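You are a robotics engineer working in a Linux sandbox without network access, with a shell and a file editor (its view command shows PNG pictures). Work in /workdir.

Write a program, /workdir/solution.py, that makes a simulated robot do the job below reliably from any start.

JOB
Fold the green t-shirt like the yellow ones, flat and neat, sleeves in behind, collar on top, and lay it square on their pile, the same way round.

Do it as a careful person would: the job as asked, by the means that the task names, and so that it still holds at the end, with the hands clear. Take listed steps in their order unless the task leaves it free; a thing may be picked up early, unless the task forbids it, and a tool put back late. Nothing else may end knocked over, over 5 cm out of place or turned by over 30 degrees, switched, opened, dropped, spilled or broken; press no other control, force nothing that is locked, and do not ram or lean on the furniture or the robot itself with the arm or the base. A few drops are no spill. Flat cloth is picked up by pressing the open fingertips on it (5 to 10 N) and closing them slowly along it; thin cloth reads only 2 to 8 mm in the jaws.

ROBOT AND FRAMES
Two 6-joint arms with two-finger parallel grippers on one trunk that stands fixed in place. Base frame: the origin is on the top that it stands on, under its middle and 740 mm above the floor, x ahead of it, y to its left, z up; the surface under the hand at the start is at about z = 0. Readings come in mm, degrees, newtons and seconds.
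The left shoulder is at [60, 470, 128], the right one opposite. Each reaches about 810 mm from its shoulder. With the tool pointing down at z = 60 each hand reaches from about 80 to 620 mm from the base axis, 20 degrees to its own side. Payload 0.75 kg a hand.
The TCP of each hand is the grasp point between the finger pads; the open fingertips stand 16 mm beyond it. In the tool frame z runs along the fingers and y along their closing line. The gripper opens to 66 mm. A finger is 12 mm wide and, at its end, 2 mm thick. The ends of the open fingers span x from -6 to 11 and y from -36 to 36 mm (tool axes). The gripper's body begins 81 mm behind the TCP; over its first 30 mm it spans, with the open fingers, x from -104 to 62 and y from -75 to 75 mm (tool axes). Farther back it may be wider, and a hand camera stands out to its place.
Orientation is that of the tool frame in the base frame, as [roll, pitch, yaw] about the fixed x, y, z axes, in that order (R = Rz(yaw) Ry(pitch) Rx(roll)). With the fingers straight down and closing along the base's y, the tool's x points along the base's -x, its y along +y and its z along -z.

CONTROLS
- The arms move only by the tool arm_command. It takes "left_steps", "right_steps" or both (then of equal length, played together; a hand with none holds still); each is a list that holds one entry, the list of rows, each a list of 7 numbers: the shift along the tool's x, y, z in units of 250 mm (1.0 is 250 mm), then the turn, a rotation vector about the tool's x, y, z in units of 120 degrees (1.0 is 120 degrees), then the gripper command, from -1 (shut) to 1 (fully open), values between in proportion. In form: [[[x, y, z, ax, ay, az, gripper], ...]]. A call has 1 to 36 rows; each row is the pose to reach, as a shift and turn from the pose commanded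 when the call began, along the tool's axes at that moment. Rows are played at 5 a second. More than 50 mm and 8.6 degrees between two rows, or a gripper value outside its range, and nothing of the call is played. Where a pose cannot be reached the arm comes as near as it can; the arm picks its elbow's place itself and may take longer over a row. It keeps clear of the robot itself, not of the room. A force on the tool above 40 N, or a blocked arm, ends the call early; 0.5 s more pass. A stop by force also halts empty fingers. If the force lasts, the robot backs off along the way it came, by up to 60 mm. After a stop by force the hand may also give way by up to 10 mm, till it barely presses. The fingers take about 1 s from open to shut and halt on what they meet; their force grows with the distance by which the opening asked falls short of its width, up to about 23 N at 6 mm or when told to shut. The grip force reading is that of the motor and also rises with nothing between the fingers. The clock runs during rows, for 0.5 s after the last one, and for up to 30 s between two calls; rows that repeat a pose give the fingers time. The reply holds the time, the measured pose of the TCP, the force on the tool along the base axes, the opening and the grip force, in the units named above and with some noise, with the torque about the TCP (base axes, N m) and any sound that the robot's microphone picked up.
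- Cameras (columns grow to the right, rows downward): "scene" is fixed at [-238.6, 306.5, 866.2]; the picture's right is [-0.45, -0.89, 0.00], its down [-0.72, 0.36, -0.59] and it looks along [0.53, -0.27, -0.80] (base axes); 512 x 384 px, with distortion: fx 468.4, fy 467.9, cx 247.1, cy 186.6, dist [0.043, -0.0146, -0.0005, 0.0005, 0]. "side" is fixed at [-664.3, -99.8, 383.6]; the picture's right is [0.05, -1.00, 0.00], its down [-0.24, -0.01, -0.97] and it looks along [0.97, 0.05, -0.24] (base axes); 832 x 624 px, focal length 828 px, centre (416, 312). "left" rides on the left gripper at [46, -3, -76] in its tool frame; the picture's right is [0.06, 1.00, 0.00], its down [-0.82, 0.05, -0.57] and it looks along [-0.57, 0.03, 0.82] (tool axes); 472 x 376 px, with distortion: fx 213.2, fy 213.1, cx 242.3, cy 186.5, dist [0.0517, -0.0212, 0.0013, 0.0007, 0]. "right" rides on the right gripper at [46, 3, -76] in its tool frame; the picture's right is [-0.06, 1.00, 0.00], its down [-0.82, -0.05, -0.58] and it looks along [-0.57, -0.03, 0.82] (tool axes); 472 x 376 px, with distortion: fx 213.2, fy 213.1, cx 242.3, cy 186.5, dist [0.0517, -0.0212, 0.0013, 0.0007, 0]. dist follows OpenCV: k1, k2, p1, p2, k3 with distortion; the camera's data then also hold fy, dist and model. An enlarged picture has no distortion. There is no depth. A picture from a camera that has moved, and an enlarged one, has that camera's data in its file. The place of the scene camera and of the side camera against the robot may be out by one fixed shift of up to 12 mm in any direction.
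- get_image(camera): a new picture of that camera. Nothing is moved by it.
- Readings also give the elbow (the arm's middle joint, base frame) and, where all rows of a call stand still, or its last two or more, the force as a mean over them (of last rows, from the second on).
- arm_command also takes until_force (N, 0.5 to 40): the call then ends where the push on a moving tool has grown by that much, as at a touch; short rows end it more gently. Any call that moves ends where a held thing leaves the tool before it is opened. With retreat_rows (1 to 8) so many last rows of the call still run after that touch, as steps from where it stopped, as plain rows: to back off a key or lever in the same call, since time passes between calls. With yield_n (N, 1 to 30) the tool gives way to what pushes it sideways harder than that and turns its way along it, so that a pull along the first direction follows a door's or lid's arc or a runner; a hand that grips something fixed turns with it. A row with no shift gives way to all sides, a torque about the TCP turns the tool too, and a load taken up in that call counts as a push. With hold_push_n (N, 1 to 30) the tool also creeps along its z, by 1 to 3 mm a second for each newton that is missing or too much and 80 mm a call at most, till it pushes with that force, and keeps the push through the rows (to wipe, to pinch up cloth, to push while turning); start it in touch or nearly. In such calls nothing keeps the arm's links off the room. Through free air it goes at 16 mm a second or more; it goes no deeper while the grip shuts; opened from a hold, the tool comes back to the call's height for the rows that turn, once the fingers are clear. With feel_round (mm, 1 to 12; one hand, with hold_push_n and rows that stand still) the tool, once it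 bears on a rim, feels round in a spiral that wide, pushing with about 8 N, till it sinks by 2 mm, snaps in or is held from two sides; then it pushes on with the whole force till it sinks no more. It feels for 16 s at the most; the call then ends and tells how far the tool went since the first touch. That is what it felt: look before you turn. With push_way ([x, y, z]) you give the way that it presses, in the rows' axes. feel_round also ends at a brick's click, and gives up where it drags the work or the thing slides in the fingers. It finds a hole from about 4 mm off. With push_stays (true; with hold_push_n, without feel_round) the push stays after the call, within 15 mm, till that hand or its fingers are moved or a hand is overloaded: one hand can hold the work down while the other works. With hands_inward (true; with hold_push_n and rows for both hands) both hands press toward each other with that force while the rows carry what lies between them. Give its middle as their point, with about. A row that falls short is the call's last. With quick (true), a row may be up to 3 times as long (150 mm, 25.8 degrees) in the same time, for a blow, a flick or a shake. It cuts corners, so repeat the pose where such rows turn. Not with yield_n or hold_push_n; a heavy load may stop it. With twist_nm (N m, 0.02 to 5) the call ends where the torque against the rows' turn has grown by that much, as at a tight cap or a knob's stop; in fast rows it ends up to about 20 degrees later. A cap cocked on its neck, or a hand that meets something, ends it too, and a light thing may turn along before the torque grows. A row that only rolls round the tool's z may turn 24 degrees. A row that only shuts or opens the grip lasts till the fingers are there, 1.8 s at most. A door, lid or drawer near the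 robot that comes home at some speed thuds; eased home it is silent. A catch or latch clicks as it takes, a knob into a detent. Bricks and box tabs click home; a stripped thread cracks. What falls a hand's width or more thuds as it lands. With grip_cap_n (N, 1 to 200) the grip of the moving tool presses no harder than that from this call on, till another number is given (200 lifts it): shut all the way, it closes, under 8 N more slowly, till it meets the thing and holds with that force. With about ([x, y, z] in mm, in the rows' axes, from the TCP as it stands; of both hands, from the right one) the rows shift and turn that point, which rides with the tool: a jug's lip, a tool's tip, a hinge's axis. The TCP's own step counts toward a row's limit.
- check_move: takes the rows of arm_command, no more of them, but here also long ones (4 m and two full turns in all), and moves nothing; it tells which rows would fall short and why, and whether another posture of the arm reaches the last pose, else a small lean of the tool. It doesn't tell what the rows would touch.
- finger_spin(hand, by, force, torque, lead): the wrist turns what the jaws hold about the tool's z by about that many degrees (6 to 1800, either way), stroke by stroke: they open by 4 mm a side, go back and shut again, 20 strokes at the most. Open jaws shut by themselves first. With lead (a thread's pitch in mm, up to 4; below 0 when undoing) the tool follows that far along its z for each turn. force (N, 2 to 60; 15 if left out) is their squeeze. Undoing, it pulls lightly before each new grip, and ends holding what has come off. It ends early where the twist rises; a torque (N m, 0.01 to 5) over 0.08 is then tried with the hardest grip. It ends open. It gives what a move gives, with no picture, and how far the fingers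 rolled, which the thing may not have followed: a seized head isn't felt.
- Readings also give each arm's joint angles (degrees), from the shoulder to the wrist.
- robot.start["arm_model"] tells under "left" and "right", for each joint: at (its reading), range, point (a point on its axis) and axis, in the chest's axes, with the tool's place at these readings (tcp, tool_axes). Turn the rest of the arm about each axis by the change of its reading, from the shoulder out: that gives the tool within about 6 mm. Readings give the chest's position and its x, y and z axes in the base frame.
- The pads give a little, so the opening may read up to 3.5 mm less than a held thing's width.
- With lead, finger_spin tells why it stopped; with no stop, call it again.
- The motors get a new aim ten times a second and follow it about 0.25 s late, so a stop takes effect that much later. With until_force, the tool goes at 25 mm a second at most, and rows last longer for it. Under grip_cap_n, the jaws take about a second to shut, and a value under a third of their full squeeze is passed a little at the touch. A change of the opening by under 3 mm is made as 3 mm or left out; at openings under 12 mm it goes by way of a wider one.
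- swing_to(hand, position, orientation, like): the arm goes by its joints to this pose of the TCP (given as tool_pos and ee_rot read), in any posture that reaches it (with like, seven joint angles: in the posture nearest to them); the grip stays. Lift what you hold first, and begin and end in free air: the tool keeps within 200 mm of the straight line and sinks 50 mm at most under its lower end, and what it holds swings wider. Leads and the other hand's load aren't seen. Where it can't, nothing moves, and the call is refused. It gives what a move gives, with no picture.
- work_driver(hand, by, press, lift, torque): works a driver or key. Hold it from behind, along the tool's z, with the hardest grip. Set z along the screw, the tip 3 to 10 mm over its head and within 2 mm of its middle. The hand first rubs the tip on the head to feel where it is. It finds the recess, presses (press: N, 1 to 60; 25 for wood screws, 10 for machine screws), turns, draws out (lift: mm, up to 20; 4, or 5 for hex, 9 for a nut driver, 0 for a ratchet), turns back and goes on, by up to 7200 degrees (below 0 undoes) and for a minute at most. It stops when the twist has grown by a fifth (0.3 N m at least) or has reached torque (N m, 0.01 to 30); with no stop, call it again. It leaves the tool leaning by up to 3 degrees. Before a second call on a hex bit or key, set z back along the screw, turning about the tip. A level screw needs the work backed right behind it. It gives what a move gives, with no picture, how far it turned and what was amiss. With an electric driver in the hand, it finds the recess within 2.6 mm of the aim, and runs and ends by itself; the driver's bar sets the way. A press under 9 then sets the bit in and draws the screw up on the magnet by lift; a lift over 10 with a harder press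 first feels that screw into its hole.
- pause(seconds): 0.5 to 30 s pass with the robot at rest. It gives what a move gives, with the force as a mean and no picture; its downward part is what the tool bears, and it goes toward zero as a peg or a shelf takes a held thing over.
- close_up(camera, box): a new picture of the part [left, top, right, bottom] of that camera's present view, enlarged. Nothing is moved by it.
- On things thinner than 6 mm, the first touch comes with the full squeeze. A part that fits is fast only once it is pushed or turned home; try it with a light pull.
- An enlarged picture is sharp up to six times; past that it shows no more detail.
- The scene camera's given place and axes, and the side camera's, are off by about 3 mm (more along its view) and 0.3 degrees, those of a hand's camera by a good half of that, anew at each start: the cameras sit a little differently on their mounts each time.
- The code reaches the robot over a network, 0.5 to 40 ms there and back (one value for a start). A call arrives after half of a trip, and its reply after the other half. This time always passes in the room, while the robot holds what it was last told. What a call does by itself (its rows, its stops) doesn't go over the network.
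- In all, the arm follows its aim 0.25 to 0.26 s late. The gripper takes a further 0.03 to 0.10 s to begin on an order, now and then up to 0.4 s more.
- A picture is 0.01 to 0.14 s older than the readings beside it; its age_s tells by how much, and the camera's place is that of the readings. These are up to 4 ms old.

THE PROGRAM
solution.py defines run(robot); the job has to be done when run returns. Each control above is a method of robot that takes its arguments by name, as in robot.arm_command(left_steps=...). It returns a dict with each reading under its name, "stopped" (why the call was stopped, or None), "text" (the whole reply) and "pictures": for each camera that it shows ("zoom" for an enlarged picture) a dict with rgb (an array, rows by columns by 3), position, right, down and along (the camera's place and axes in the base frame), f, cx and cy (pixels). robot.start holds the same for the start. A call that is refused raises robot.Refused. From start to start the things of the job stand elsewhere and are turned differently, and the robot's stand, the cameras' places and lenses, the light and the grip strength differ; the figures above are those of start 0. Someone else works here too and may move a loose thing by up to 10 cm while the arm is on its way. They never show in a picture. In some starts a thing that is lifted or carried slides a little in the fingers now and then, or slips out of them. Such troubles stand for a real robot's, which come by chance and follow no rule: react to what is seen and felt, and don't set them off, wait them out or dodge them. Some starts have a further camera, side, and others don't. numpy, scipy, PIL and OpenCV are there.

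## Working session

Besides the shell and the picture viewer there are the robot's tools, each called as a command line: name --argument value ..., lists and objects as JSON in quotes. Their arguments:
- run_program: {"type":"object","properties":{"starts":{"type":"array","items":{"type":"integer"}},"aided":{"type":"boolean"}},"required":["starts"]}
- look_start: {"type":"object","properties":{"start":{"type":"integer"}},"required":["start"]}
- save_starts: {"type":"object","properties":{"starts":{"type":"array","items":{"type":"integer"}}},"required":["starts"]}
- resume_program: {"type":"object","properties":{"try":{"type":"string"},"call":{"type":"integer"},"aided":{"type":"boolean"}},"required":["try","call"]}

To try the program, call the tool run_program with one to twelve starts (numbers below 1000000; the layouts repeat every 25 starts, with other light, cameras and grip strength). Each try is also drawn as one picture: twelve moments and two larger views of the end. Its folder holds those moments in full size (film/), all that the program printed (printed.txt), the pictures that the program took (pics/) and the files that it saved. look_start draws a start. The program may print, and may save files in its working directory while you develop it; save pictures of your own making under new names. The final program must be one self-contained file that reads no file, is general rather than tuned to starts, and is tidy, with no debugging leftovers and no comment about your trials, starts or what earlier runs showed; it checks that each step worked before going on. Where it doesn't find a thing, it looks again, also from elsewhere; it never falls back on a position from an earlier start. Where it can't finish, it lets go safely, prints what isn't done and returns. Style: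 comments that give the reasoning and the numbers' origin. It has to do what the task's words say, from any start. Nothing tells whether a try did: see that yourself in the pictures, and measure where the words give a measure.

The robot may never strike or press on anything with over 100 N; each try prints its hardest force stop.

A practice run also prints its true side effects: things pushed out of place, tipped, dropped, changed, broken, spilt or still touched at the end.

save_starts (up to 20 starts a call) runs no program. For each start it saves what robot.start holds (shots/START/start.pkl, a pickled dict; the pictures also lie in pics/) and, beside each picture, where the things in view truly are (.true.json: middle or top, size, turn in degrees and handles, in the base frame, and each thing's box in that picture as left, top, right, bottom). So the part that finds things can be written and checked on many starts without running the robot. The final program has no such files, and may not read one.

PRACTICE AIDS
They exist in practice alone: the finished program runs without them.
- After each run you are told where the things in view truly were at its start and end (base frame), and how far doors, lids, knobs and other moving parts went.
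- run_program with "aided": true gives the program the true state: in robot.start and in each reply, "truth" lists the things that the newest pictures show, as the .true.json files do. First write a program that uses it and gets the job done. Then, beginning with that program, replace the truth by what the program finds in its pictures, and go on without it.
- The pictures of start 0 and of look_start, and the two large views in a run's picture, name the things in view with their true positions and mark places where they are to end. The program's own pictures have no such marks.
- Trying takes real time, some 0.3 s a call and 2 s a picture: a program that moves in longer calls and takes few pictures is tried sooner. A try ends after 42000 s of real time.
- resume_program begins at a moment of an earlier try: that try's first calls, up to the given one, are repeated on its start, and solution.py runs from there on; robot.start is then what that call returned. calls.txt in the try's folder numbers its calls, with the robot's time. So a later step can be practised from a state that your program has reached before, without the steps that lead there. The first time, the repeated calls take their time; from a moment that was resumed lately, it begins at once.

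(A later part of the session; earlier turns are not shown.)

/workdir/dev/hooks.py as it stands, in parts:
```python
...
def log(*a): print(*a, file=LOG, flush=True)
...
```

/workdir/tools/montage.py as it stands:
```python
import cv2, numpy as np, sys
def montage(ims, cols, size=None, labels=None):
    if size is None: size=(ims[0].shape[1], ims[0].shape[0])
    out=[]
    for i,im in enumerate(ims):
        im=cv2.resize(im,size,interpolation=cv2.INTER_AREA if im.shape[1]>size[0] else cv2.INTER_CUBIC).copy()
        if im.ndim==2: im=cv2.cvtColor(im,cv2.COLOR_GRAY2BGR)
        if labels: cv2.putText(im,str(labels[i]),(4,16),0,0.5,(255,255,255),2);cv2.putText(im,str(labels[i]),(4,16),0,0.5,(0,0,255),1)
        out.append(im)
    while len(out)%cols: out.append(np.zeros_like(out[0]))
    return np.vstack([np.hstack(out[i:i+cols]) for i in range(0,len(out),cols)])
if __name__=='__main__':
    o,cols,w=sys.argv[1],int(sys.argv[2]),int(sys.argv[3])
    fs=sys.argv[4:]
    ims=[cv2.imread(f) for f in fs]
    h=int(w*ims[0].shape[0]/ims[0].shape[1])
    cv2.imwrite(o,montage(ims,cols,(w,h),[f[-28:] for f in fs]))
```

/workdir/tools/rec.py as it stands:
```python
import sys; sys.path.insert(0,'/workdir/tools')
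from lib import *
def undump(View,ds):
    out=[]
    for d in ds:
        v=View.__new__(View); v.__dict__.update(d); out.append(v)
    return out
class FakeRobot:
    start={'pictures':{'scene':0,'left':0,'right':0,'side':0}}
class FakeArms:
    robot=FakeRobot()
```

```bash
cd /workdir; cat > tools/story.sh <<'E'
#!/bin/bash
# story.sh RUN : stage lines of each start
for d in runs/$1_start*; do echo "== $d $(grep VARIANT $d/log.txt)"; grep -E '^ *(> (take_corner|take_far|lay_diag|lay_side|fold_sides|stack|inspect|let_go)|< (tell_lay|find_ends)|SETBACK|FRONT|TIME|END)' $d/log.txt | sed -E 's/^ *//; s/Lie\([^)]*\)//g; s/ \{.*//' | cut -c1-70 | tr '\n' '|' ; echo; done
E
chmod +x tools/story.sh; tools/story.sh 012; cat tools/sheet.py tools/pick.py
```

```text
== runs/012_start200 VARIANT 90.0 0.0 {}
> take_corner () t=20 real=150|> take_far_corners (left) t=50 real=613|> lay_diagonal () t=77 real=1964|< tell_lay (right,)|> lay_side () t=101 real=3021|SETBACK the shirt does not lie flat|> let_go () t=121 real=3691|> take_corner () t=124 real=3703|> take_far_corners (right) t=135 real=3947|> lay_diagonal () t=159 real=5031|< tell_lay (right,)|TIME UP|END 175.2 5739.430298089981|
== runs/012_start201 VARIANT 0.0 0.0 {'grip_cap_n': 20}
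> take_corner () t=20 real=126|> take_far_corners (left) t=55 real=753|SETBACK a corner of the shirt is not where it should be|> let_go () t=67 real=1451|> take_corner () t=82 real=2119|> take_far_corners (left) t=96 real=2508|SETBACK stopped in row 2 (right hand): the held thing left the tool; t|> let_go () t=116 real=3747|END 129.2 4467.873671770096|
== runs/012_start202 VARIANT 90.0 110.0 {}
> take_corner () t=19 real=149|> take_far_corners (left) t=54 real=1001|> lay_diagonal () t=78 real=2022|< tell_lay (right,)|> lay_side () t=109 real=3750|SETBACK the shirt does not lie flat|> let_go () t=127 real=4430|> take_corner () t=130 real=4441|> take_far_corners (right) t=144 real=4645|> lay_diagonal () t=165 real=5392|TIME UP|END 170.8 5796.205474615097|
== runs/012_start203 VARIANT 0.0 110.0 {}
> take_corner () t=20 real=130|> take_far_corners (left) t=54 real=931|> lay_diagonal () t=79 real=1862|< tell_lay (right,)|> lay_side () t=106 real=3054|< find_ends (,)|FRONT UP True|> fold_sides (,) t=125 real=3675|> stack () t=160 real=5041|TIME UP|END 184.4 5732.119363307953|
== runs/012_start206 VARIANT 90.0 -110.0 {}
> take_corner () t=20 real=137|> take_far_corners (left) t=54 real=992|> lay_diagonal () t=79 real=1991|< tell_lay (right,)|> lay_side () t=103 real=3031|< find_ends (,)|FRONT UP True|> fold_sides (,) t=122 real=3710|> stack () t=157 real=5049|TIME UP|END 184.5 5695.858598470688|
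== runs/012_start207 VARIANT 0.0 -110.0 {'grip_cap_n': 20}
> take_corner () t=20 real=165|> take_far_corners (left) t=53 real=701|> lay_diagonal () t=99 real=2877|< tell_lay (left,)|> lay_diagonal () t=124 real=4478|< tell_lay (hem,)|SETBACK stopped in row 2 (left hand): the held thing left the tool; th|> let_go () t=154 real=5479|> take_corner () t=157 real=5542|TIME UP|END 165.5 5671.89639043808|
== runs/012_start208 VARIANT 90.0 0.0 {}
> take_corner () t=19 real=134|> take_far_corners (left) t=55 real=1016|> lay_diagonal () t=75 real=1974|< tell_lay (right,)|> lay_side () t=97 real=3157|SETBACK the shirt does not lie flat|> let_go () t=116 real=3941|> take_corner () t=118 real=3952|> take_far_corners (right) t=132 real=4223|> lay_diagonal () t=153 real=5096|TIME UP|END 166.7 5706.1058514118195|
== runs/012_start209 VARIANT 0.0 0.0 {}
> take_corner () t=20 real=134|> take_far_corners (left) t=50 real=681|> lay_diagonal () t=96 real=3452|< tell_lay (left,)|> lay_diagonal () t=124 real=5132|TIME UP|END 132.5 5616.926936149597|
== runs/012_start211 VARIANT 90.0 110.0 {}
> take_corner () t=20 real=172|> take_far_corners (left) t=56 real=693|> lay_diagonal () t=81 real=1921|< tell_lay (right,)|> lay_side () t=114 real=3684|SETBACK the shirt does not lie flat|> let_go () t=133 real=4396|> take_corner () t=136 real=4406|> take_far_corners (right) t=146 real=4652|> lay_diagonal () t=168 real=5541|TIME UP|END 172.3 5892.195337057114|
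== runs/012_start212 VARIANT 0.0 110.0 {'grip_cap_n': 20}
> take_corner () t=19 real=158|> take_far_corners (left) t=50 real=608|> lay_diagonal () t=96 real=2292|< tell_lay (left,)|> lay_diagonal () t=121 real=3398|< tell_lay (hem,)|> lay_diagonal () t=154 real=4536|< tell_lay (right,)|> lay_side () t=183 real=5583|TIME UP|END 188.1 5902.949120998383|
== runs/012_start214 VARIANT 90.0 -110.0 {}
> take_corner () t=20 real=168|SETBACK a corner of the shirt is not where it should be|> let_go () t=46 real=240|> take_corner () t=50 real=253|SETBACK a corner of the shirt is not where it should be|> let_go () t=56 real=286|END 60.0 301.6759819984436|
== runs/012_start218 VARIANT 0.0 -110.0 {}
> take_corner () t=19 real=130|> take_far_corners (left) t=54 real=1108|> lay_diagonal () t=79 real=2202|< tell_lay (right,)|> lay_side () t=102 real=3644|SETBACK the shirt does not lie flat|> let_go () t=125 real=4659|> take_corner () t=128 real=4669|> take_far_corners (right) t=143 real=4994|TIME UP|END 164.1 5852.43461728096|
"""sheet.py RUNDIR first last [cols]: the scene part of the snapshots, cropped and labelled."""
import sys,glob,cv2,numpy as np,os
sys.path.insert(0,'/workdir/tools')
from montage import montage
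d=sys.argv[1]; a,b=int(sys.argv[2]),int(sys.argv[3]); cols=int(sys.argv[4]) if len(sys.argv)>4 else 4
ims=[]
for f in sorted(glob.glob(d+'/s0*.jpg')):
    n=int(os.path.basename(f)[1:4])
    if a<=n<=b:
        im=cv2.imread(f)[:,:832].copy(); cv2.putText(im,os.path.basename(f)[1:-4],(8,30),0,1,(255,255,255),2); ims.append(im)
w=1900//cols; cv2.imwrite('/workdir/view/sheet.jpg',montage(ims,cols,(w,w*3//4)))
"""pick.py RUN stage tag [nth] [cols]: one snapshot from each start: the nth of that tag after entering that stage."""
import sys,glob,cv2,numpy as np,os,re
sys.path.insert(0,'/workdir/tools')
from montage import montage
run,stage,tags=sys.argv[1:4]; cols=int(sys.argv[4]) if len(sys.argv)>4 else 4; box=eval(sys.argv[5]) if len(sys.argv)>5 else (0,0,832,624); ims=[]
for d in sorted(glob.glob(f'/workdir/runs/{run}_start*')):
    txt=open(d+'/log.txt').read(); parts=txt.split('> '+stage+' ')[1:]
    for p in parts[:int(os.environ.get('N',1))]:
        for tag in tags.split(','):
            m=re.search(r'SNAP (\d+) '+tag,p)
            if m:
                im=cv2.imread(f'{d}/s{int(m.group(1)):03d}_{tag}.jpg')[box[1]:box[3],box[0]:box[2]].copy(); cv2.putText(im,d[-3:]+' '+m.group(1)+tag,(8,30),0,.9,(255,255,255),2); ims.append(im)
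w=1900//cols; cv2.imwrite('/workdir/view/sheet.jpg',montage(ims,cols,(w,w*ims[0].shape[0]//ims[0].shape[1])))
```

```bash
cd /workdir; ls runs/012_start*/d*find_ends.pkl; BOX="(20,700,-400,440)" python3 tools/top.py view/sheet.jpg 3 runs/012_start*/d*find_ends.pkl
```

```text
runs/012_start200/d017_find_ends.pkl
runs/012_start202/d017_find_ends.pkl
runs/012_start203/d017_find_ends.pkl
runs/012_start206/d017_find_ends.pkl
runs/012_start208/d017_find_ends.pkl
runs/012_start211/d017_find_ends.pkl
runs/012_start218/d017_find_ends.pkl
```

View /workdir/view/sheet.jpg

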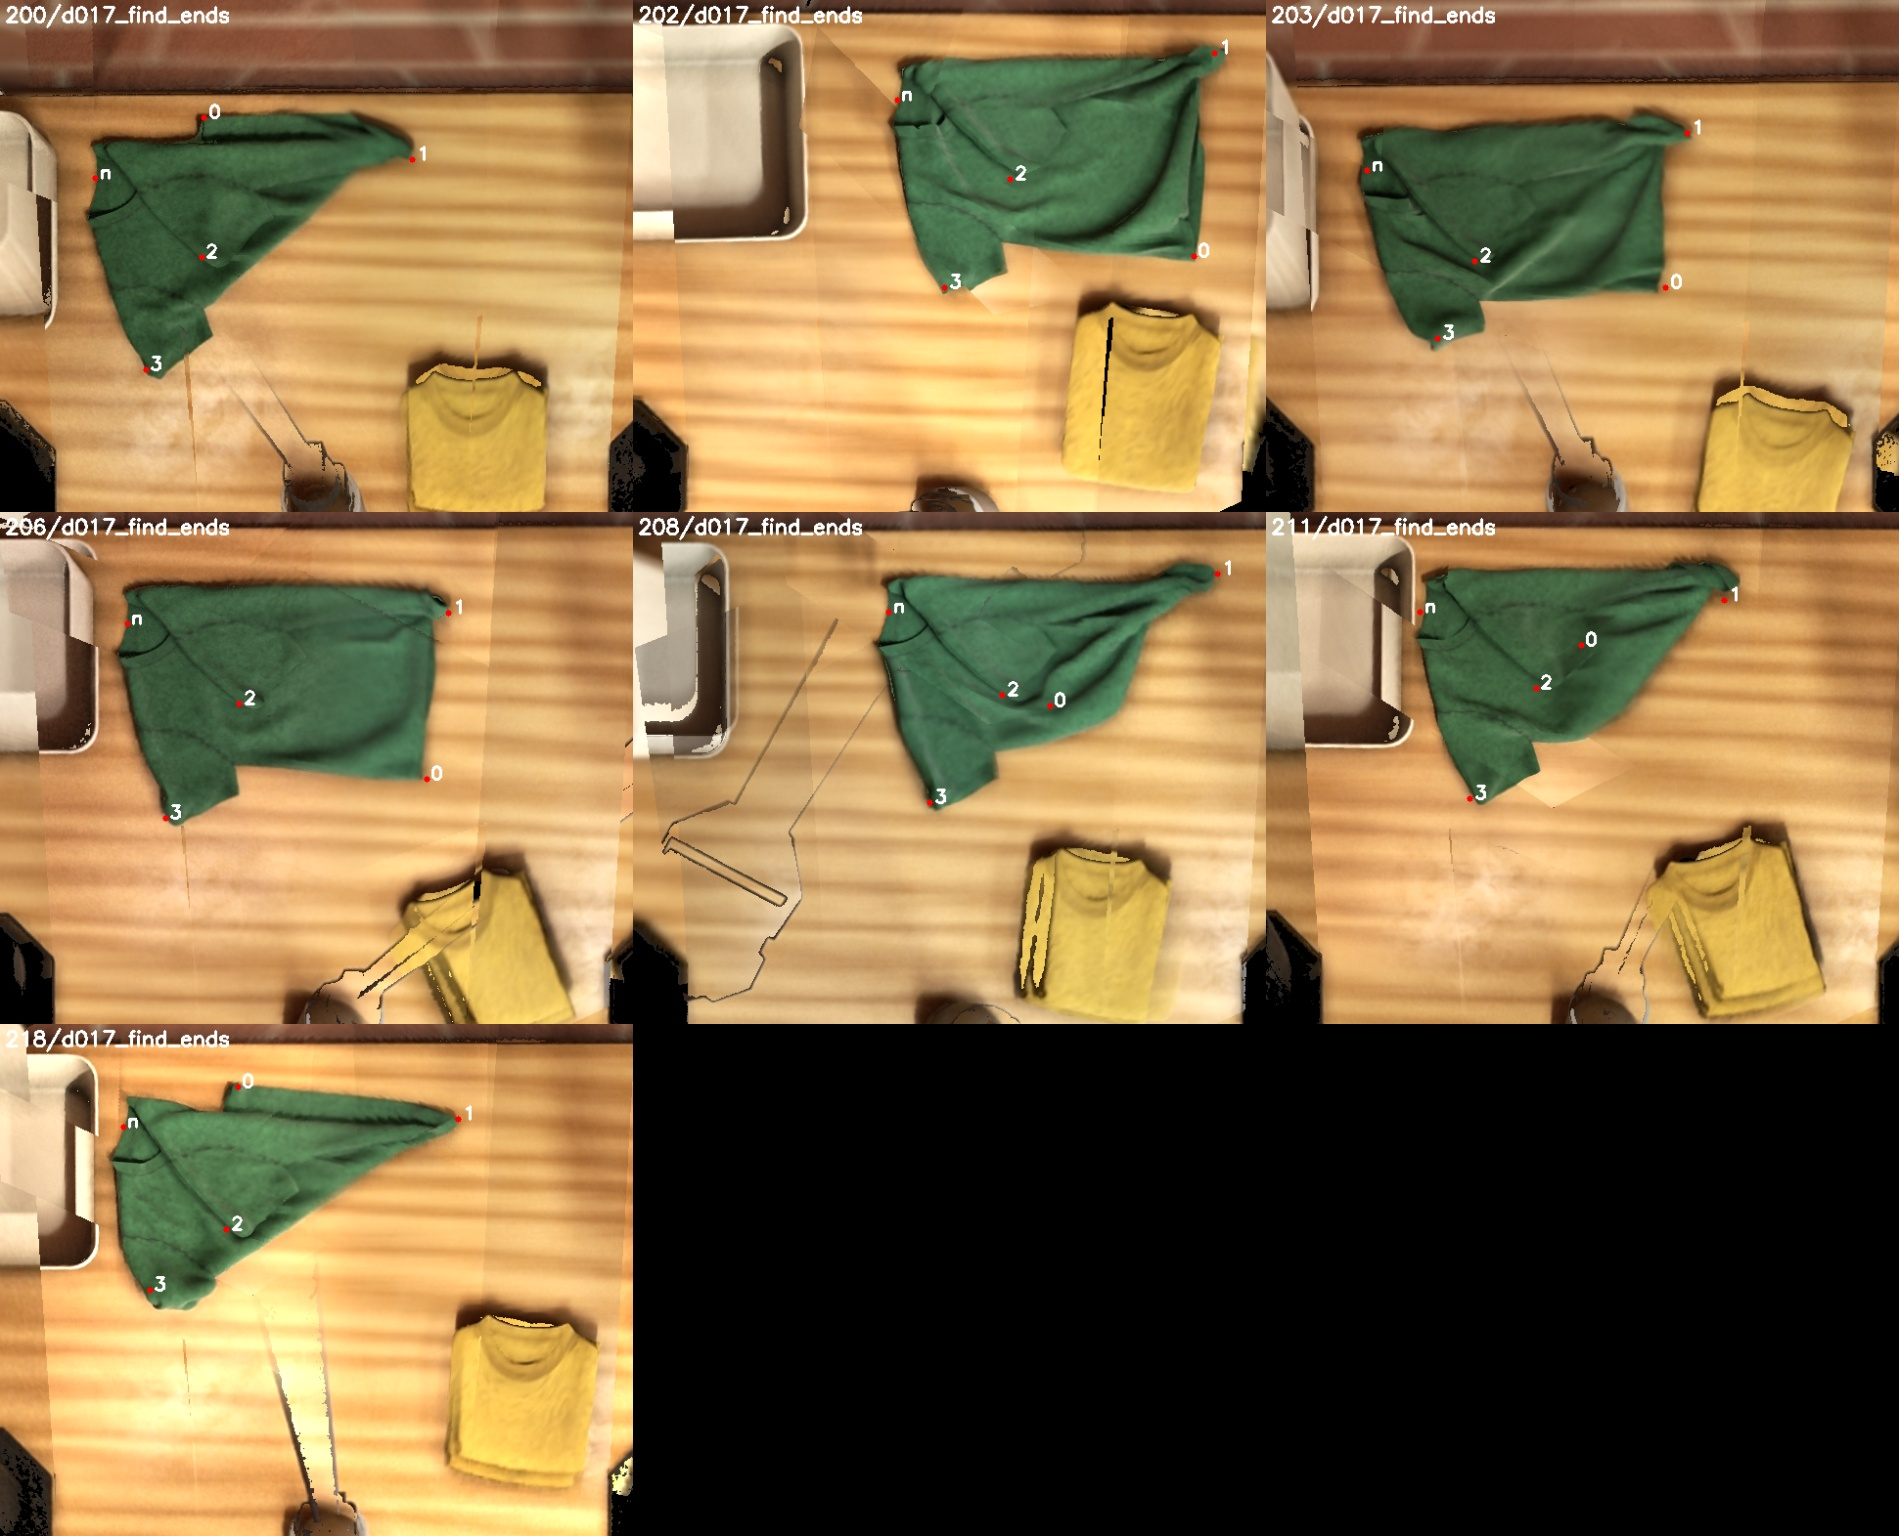

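```bash
cd /workdir; ls runs/012_start206 | tr '\n' ' '; python3 tools/sheet.py runs/012_start206 12 40 4; cp view/sheet.jpg view/a.jpg; python3 tools/sheet.py runs/012_start203 12 40 4; cp view/sheet.jpg view/b.jpg; sed -n '/> fold_sides/,$p' runs/012_start206/log.txt | cut -c1-250
```

```text
calls.txt d001_get_bearings.pkl d003_pinch.pkl d007_pinch.pkl d011_tell_lay.pkl d013_pinch.pkl d017_find_ends.pkl d019_pinch.pkl d024_find_strip.pkl d026_pinch.pkl film film.png log.txt pics printed.txt s002_nip.jpg s004_trail.jpg s005_trail.jpg s006_nip.jpg s008_carry.jpg s009_lay_diagonal.jpg s010_release.jpg s012_nip.jpg s014_carry.jpg s015_lay_side.jpg s016_release.jpg s018_nip.jpg s020_carry.jpg s021_fold_sides.jpg s022_fold_sides.jpg s023_release.jpg s025_nip.jpg s027_stack.jpg s028_end.jpg solution.py state039_take_far_corners.pkl state057_lay_diagonal.pkl state078_lay_side.pkl state096_fold_sides.pkl state123_stack.pkl > fold_sides (Lie([ 496. -135.],83.6),Lie([ 522. -140.],85.0)) t=122 real=3710
  > pinch ({left:fn,right:fn}) t=122 real=3710
    #97 t=126.1 rows 12 real 13 l [460. 253. 133.] w 65.6 g 0.0 Fz 1 r [ 407. -122.  145.] w 66.0 g 0.0 Fz -2 
    > nip ({left:P([459. 254.   0.],y-95,l[-0. -0.]),right:P([ 407. -111.    0.],y85,l[0. 0.])},6.0) t=126 real=3727
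      #100 t=128.4 rows 4 real 18 l [461. 252.  38.] w 38.2 g 0.1 Fz 2 r [ 411. -117.   36.] w 38.0 g 0.0 Fz 3 
      #101 t=129.5 rows 3 real 60 l [455. 255.  19.] w 38.2 g 0.0 Fz 4 r [ 409. -119.   18.] w 38.0 g 0.0 Fz 4 
      #102 t=136.6 rows 6 real 498 l [449. 259.  36.] w 3.6 g 9.5 Fz -4 r [ 404. -124.   31.] w 3.2 g 7.7 Fz -4 
      SNAP 18 nip corners [[348, -137, 10], [552, -152, 41], [434, 123, 27], [302, 221, 5]] neck [523, 273, 6] open 0.66 top 41.0
      POSES {left:P([454. 256.  39.],y-95,l[0. 0.]),right:P([ 404. -112.   37.],y85,l[0. 0.])} TIPS [451. 259.  22.] [ 402. -117.   16.]
  > carry ({left:[445. 317. 375.],right:[104. 137. 375.]}) t=137 real=4311
    > guide ({left:[456. 269. 131.],right:[371. -94. 131.]},{left:[460. 294. 281.],right:[290. -42. 281.]},{left:[458. 313. 356.],right:[184.  48. 356.]},{left:[445. 317. 375.],right:[104. 137. 375.]}) t=137 real=4311
      #105 t=142.3 rows 18 real 316 l [446. 315. 376.] w 3.6 g 8.5 Fz -5 r [105. 132. 354.] w 3.0 g 7.0 Fz 5 
      SNAP 20 carry corners [[75, 162, 312], [82, 150, 136], [371, 284, 49], [384, 307, 224]] neck [466, 325, 289] open 0.14 top 376.0
      POSES {left:P([445. 317. 375.],y-149,l[14. -6.]),right:P([104. 137. 375.],y30,l[ 4. 60.])} TIPS [451. 313. 363.] [106. 146. 350.]
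  > guide ({left:[613.  27. 150.],right:[ 272. -153.  150.]}) t=142 real=4632
    #108 t=146.2 rows 15 real 158 l [599.  30. 152.] w 3.6 g 9.5 Fz -2 r [ 275. -162.  156.] w 2.8 g 7.7 Fz 1 
    SNAP 21 fold_sides corners [[244, -144, 92], [189, -48, 9], [434, 170, 9], [535, 41, 14]] neck [619, 54, 78] open 0.47 top 157.0
    POSES {left:P([613.  27. 150.],y-149,l[ 35. -28.]),right:P([ 272. -153.  150.],y30,l[ 8. 12.])} TIPS [613.  27. 145.] [ 272. -152.  143.]
  > guide ({left:[555. 126. 145.],right:[220. -63. 145.]},{left:[513. 199.  50.],right:[180.   5.  50.]},{left:[482. 254.  14.],right:[150.  57.  14.]}) t=146 real=4795
    #111 t=149.6 rows 13 real 136 l [476. 251.  23.] w 3.6 g 9.6 Fz 0 r [159.  47.  24.] w 3.0 g 7.2 Fz -0 
    SNAP 22 fold_sides corners [[163, 0, 2], [178, -35, 2], [415, 207, 1], [500, 105, 7]] neck [537, 201, 9] open 0.49 top 25.0
    POSES {left:P([482. 254.  14.],y-146,l[15.  1.]),right:P([150.  57.  14.],y33,l[0. 0.])} TIPS [481. 252.   8.] [154.  52.  10.]
  > release (left,right) t=150 real=4936
    #114 t=151.4 rows 4 real 76 l [464. 256.  52.] w 29.6 g 0.1 Fz -4 r [158.  46.  42.] w 30.0 g 0.1 Fz -4 
    SNAP 23 release corners [[166, -1, 2], [178, -34, 2], [414, 207, 1], [500, 105, 7]] neck [538, 197, 2] open 0.49 top 25.0
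    POSES {left:P([474. 254.  54.],y-146,l[15.  1.]),right:P([150.  57.  54.],y33,l[0. 0.])} TIPS [470. 257.  38.] [152.  51.  28.]
< fold_sides Lie([180. -10.],30.0)
> find_strip (Lie([180. -10.],30.0)) t=151 real=5016
  #117 t=154.8 rows 14 real 23 l [380. 298. 340.] w 66.0 g 0.0 Fz -7 r [ 378. -307.  348.] w 66.0 g 0.0 Fz -7 
  #121 t=156.6 rows 5 real 4 l [383. 244. 354.] w 66.0 g 0.1 Fz 7 r [ 386. -252.  351.] w 66.0 g 0.0 Fz 6 
< find_strip Lie([186. -19.],31.1)
> stack (Lie([186. -19.],31.1)) t=157 real=5049
  > find_pile () t=157 real=5049
    #124 t=159.4 rows 9 real 7 r [ 105. -288.  316.] w 66.0 g 0.0 Fz 4 
    #126 t=160.9 rows 5 real 4 r [ 117. -195.  314.] w 66.0 g 0.0 Fz -6 
    #128 t=163.3 rows 9 real 7 r [ 379. -307.  345.] w 66.0 g 0.1 Fz -7 
  < find_pile (View,View,View)
  > pinch ({left:fn,right:fn}) t=163 real=5071
    #130 t=169.2 rows 22 real 15 l [297. 173. 148.] w 66.0 g 0.1 Fz 3 r [402.  -4. 140.] w 66.0 g 0.1 Fz 4 
    > nip ({left:P([320. 137.   0.],y-59,l[ 10. -17.]),right:P([385.  29.   0.],y121,l[-16.  26.])},6.0) t=169 real=5089
      #133 t=175.9 rows 27 real 25 l [317. 140.  34.] w 39.6 g 0.1 Fz 3 r [388.  15.  22.] w 38.0 g 0.0 Fz 3 
      #134 t=177.1 rows 3 real 43 l [316. 139.  20.] w 36.6 g 0.4 Fz 12 r [388.  16.  12.] w 38.0 g 0.7 Fz 8 
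      #135 t=184.5 rows 6 real 504 l [309. 146.  41.] w 3.6 g 26.8 Fz -5 r [381.  12.  20.] w 3.6 g 27.9 Fz -4 
      SNAP 25 nip corners [[175, 7, 2], [194, -32, 2], [398, 200, 1], [482, 96, 7]] neck [522, 186, 2] open 0.47 top 40.0
      POSES {left:P([315. 138.  42.],y-59,l[ 10. -17.]),right:P([382.  29.  42.],y121,l[-16.  26.])} TIPS [315. 142.  28.] [379.  26.  16.]
  > guide ({left:[221.  81. 250.],right:[288. -28. 250.]}) t=184 real=5668
    SNAP 27 stack corners [[175, 7, 2], [194, -32, 2], [398, 200, 1], [482, 96, 7]] neck [522, 186, 2] open 0.47 top 40.0
    POSES {left:P([315. 138.  42.],y-59,l[ 10. -17.]),right:P([382.  29.  42.],y121,l[-16.  26.])} TIPS [315. 142.  28.] [379.  26.  16.]
TIME UP
SNAP 28 end corners [[175, 7, 2], [194, -32, 2], [398, 200, 1], [482, 96, 7]] neck [522, 186, 2] open 0.47 top 40.0
PILE {'top': np.float64(37.0), 'heading': 23.385221481323242, 'middle': array([ 107., -211.]), 'length': np.float64(219.2048057953633), 'width': np.float64(179.88269378868904)} {'name': 'folded yellow t-shirt', 'centre': [111.0, -215.0, 31.0], 'size'
END 184.5 5695.858598470688 {'name': 'green t-shirt', 'centre': [360.0, 94.0, 9.0], 'corners': [[236.0, -89.0, 12.0], [559.0, 145.0, 10.0], [467.0, 260.0, 12.0], [143.0, 53.0, 8.0]], 'top_z': 40.0, 'own_corners': [[175.0, 7.0, 2.0], [194.0, -32.0, 2.
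```

View /workdir/view/a.jpg

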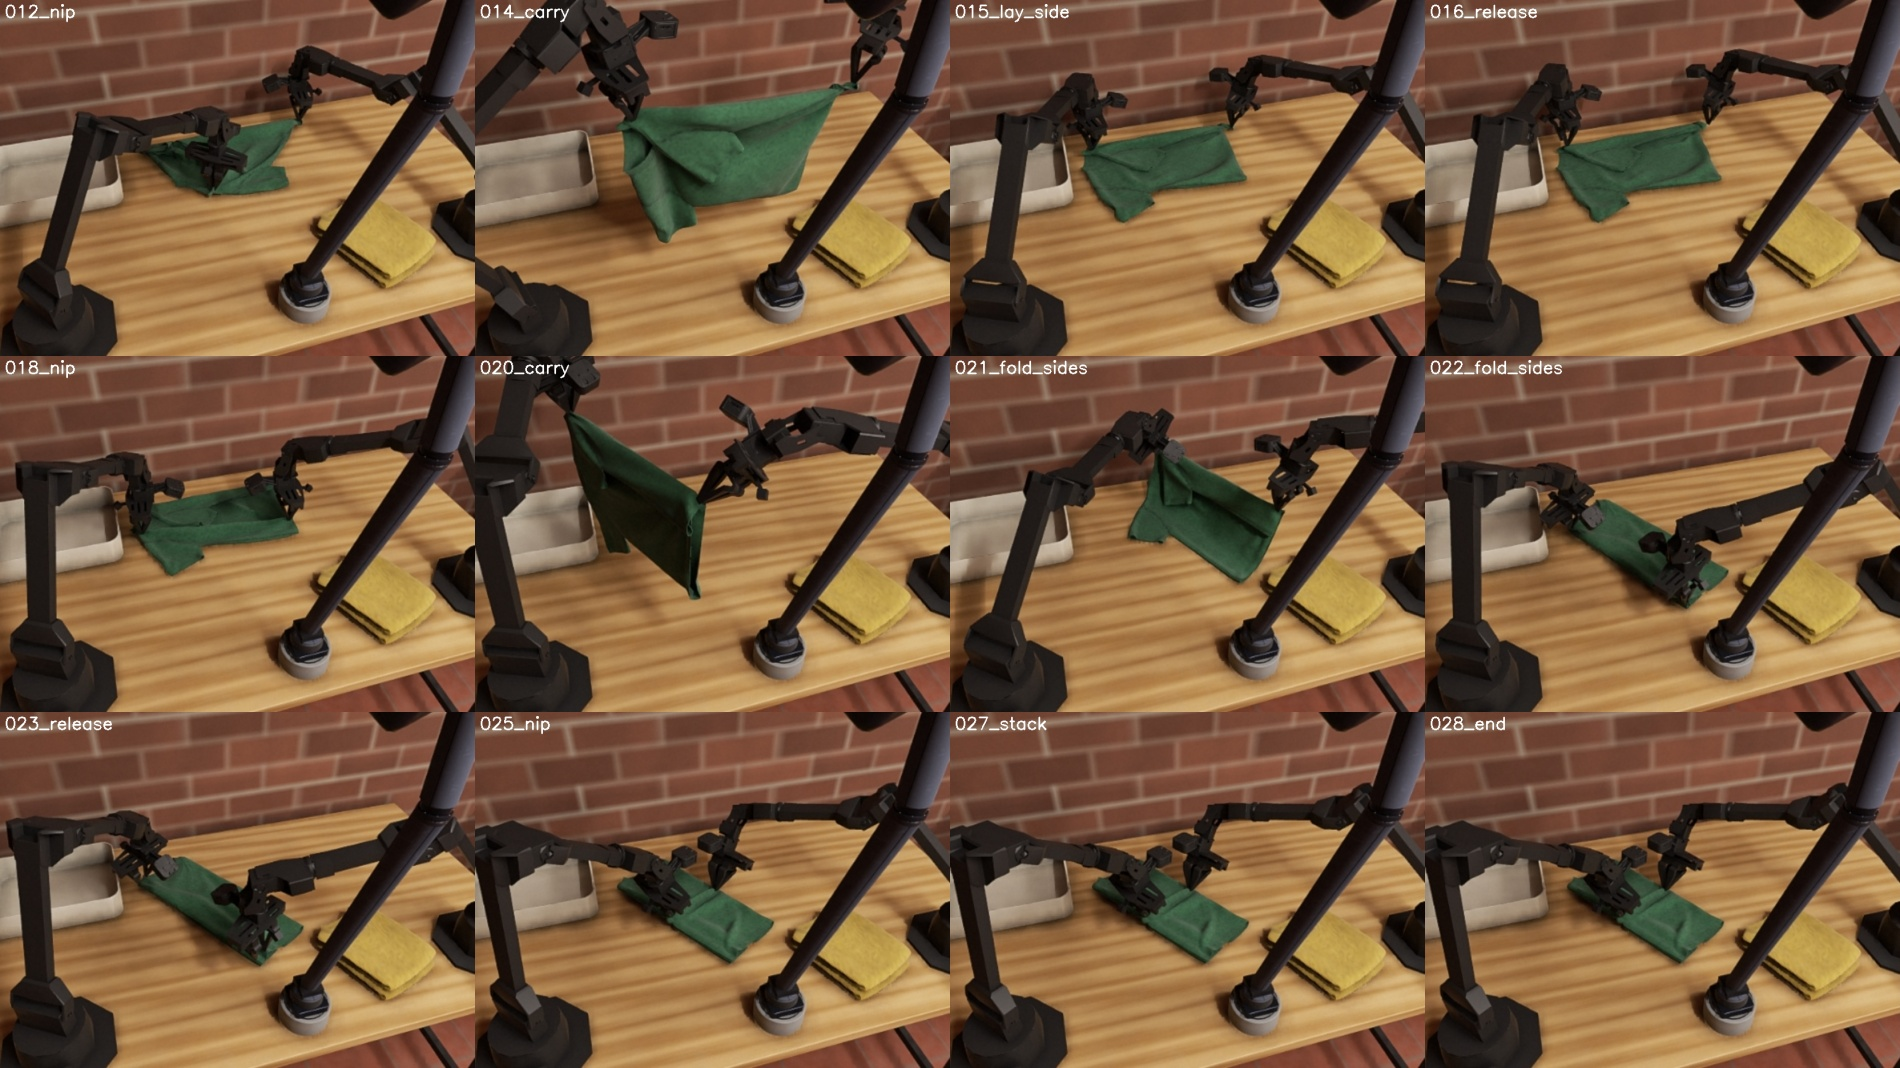

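View /workdir/view/b.jpg

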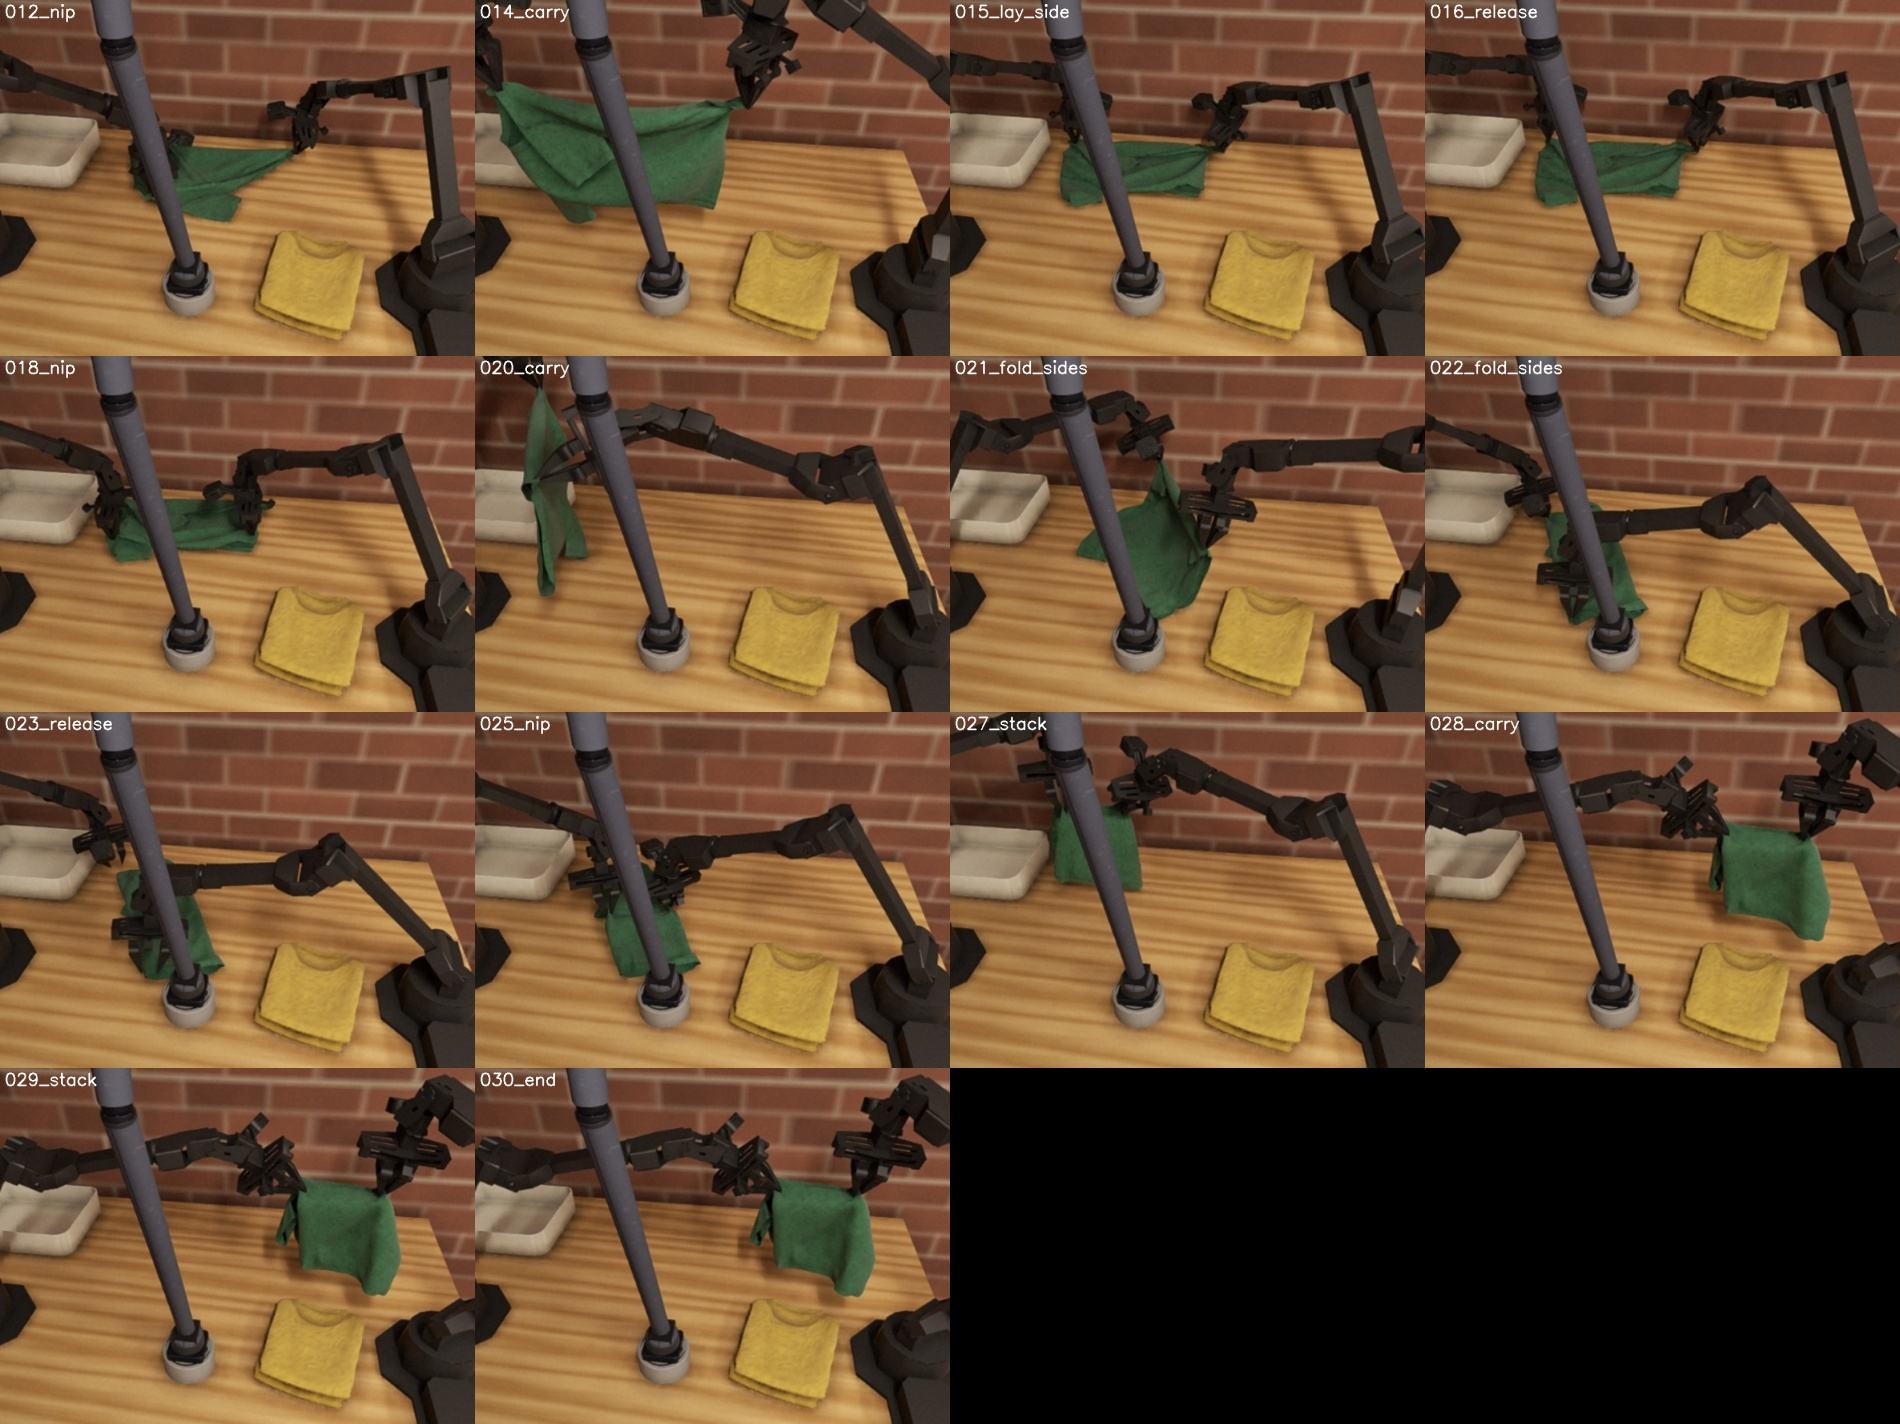

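```bash
cd /workdir; BOX="(20,620,-200,400)" python3 tools/top.py view/sheet.jpg 2 runs/012_start20[36]/d*find_strip.pkl;  sed -n '/> fold_sides/,$p' runs/012_start203/log.txt | grep -E 'SNAP|POSES|<|nip|#1[3-9]' | cut -c1-220; python3 - <<'E'
import cv2,numpy as np,glob
for s in (203,206): print(cv2.imread(glob.glob(f'/workdir/runs/012_start{s}/s020*')[0]).shape)
E
ls runs/012_start203/film
```

```text
    > nip ({left:P([302. 253.   0.],y-79,l[ 0. -0.]),right:P([378. -75.   0.],y93,l[-0.  0.])},6.0) t=128 real=3691
      SNAP 18 nip corners [[324, -98, 6], [503, -123, 8], [343, 160, 15], [248, 220, 8]] neck [449, 307, 6] open 0.62 top 38.0
      POSES {left:P([299. 254.  39.],y-79,l[0. 0.]),right:P([376. -75.  40.],y93,l[0. 0.])} TIPS [297. 256.  28.] [374. -81.  17.]
      SNAP 20 carry corners [[35, 220, 313], [-24, 199, 152], [258, 255, 5], [354, 347, 311]] neck [394, 321, 199] open 0.17 top 379.0
      POSES {left:P([383. 344. 375.],y-159,l[14. -5.]),right:P([ 28. 195. 375.],y13,l[-41.  63.])} TIPS [385. 341. 371.] [ 35. 196. 361.]
    SNAP 21 fold_sides corners [[170, -78, 86], [81, -26, 2], [273, 206, 1], [487, 45, 83]] neck [488, 100, 7] open 0.54 top 152.0
    POSES {left:P([525.  40. 150.],y-159,l[ 22. -20.]),right:P([ 169. -109.  150.],y13,l[-3. 15.])} TIPS [520.  41. 145.] [ 172. -107.  140.]
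    SNAP 22 fold_sides corners [[99, 70, 2], [77, -14, 2], [268, 217, 1], [404, 216, 10]] neck [472, 136, 3] open 0.48 top 33.0
    POSES {left:P([413. 280.  14.],y-157,l[13. -7.]),right:P([ 66. 112.  14.],y16,l[-13.   8.])} TIPS [411. 276.  10.] [ 75. 109.  10.]
    SNAP 23 release corners [[99, 63, 2], [76, -15, 2], [259, 212, 1], [395, 215, 10]] neck [468, 137, 2] open 0.49 top 32.0
    POSES {left:P([406. 283.  54.],y-157,l[13. -7.]),right:P([ 73. 109.  54.],y16,l[-13.   8.])} TIPS [403. 284.  44.] [ 71. 101.  18.]
< fold_sides Lie([90. 42.],25.0)
< find_strip Lie([85. 33.],26.0)
  < find_pile (View,View,View)
    #130 t=171.6 rows 18 real 12 l [245. 183. 148.] w 66.0 g 0.1 Fz 3 r [264.  14. 136.] w 66.0 g 0.2 Fz -1 
    > nip ({left:P([231. 181.   0.],y26,l[-9. -4.]),right:P([291.  59.   0.],y41,l[15. 13.])},6.0) t=172 real=5078
      #133 t=173.8 rows 4 real 10 l [231. 179.  34.] w 38.5 g 0.2 Fz 4 r [290.  42.  28.] w 37.6 g 0.1 Fz 2 
      #134 t=174.9 rows 3 real 39 l [230. 179.  21.] w 38.1 g 0.1 Fz 12 r [292.  46.  18.] w 37.4 g 0.0 Fz 11 
      #135 t=177.9 rows 6 real 131 l [223. 180.  46.] w 4.4 g 33.1 Fz -5 r [285.  42.  27.] w 3.5 g 33.4 Fz -4 
      SNAP 25 nip corners [[108, 68, 2], [82, -16, 2], [248, 212, 1], [381, 214, 10]] neck [455, 137, 3] open 0.47 top 49.0
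      POSES {left:P([228. 182.  40.],y26,l[-9. -4.]),right:P([290.  61.  43.],y41,l[15. 13.])} TIPS [227. 181.  30.] [286.  57.  17.]
    #138 t=180.2 rows 8 real 122 l [314. 224. 260.] w 4.4 g 32.5 Fz -5 r [380.  96. 228.] w 3.5 g 32.5 Fz -5 
    SNAP 27 stack corners [[300, 222, 103], [369, 72, 17], [300, 222, 197], [335, 244, 107]] neck [441, 158, 62] open 0.16 top 265.0
    POSES {left:P([327. 230. 248.],y26,l[0. 0.]),right:P([389. 109. 248.],y41,l[22. 39.])} TIPS [321. 230. 246.] [384. 114. 229.]
      #141 t=184.4 rows 17 real 308 l [ 236. -183.  276.] w 4.2 g 32.7 Fz -5 r [ 218. -347.  296.] w 3.5 g 33.2 Fz 4 
      SNAP 28 carry corners [[222, -247, 122], [157, -399, 95], [221, -308, 95], [249, -186, 130]] neck [254, -338, 84] open 0.16 top 300.0
      POSES {left:P([ 244. -196.  283.],y-12,l[ 16. -58.]),right:P([ 218. -336.  283.],y3,l[11. 10.])} TIPS [ 240. -196.  273.] [ 221. -331.  285.]
    SNAP 29 stack corners [[227, -249, 124], [165, -380, 91], [223, -293, 98], [246, -167, 132]] neck [259, -332, 83] open 0.16 top 300.0
    POSES {left:P([ 244. -196.  283.],y-12,l[ 16. -58.]),right:P([ 218. -336.  283.],y3,l[11. 10.])} TIPS [ 240. -196.  273.] [ 221. -331.  285.]
SNAP 30 end corners [[228, -247, 123], [158, -379, 90], [223, -296, 98], [244, -167, 132]] neck [259, -334, 83] open 0.16 top 300.0
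(624, 1664, 3)
(624, 1664, 3)
00_0s.png
01_20s.png
02_54s.png
03_64s.png
04_83s.png
05_98s.png
06_112s.png
07_128s.png
08_149s.png
09_167s.png
10_180s.png
11_185s.png
```

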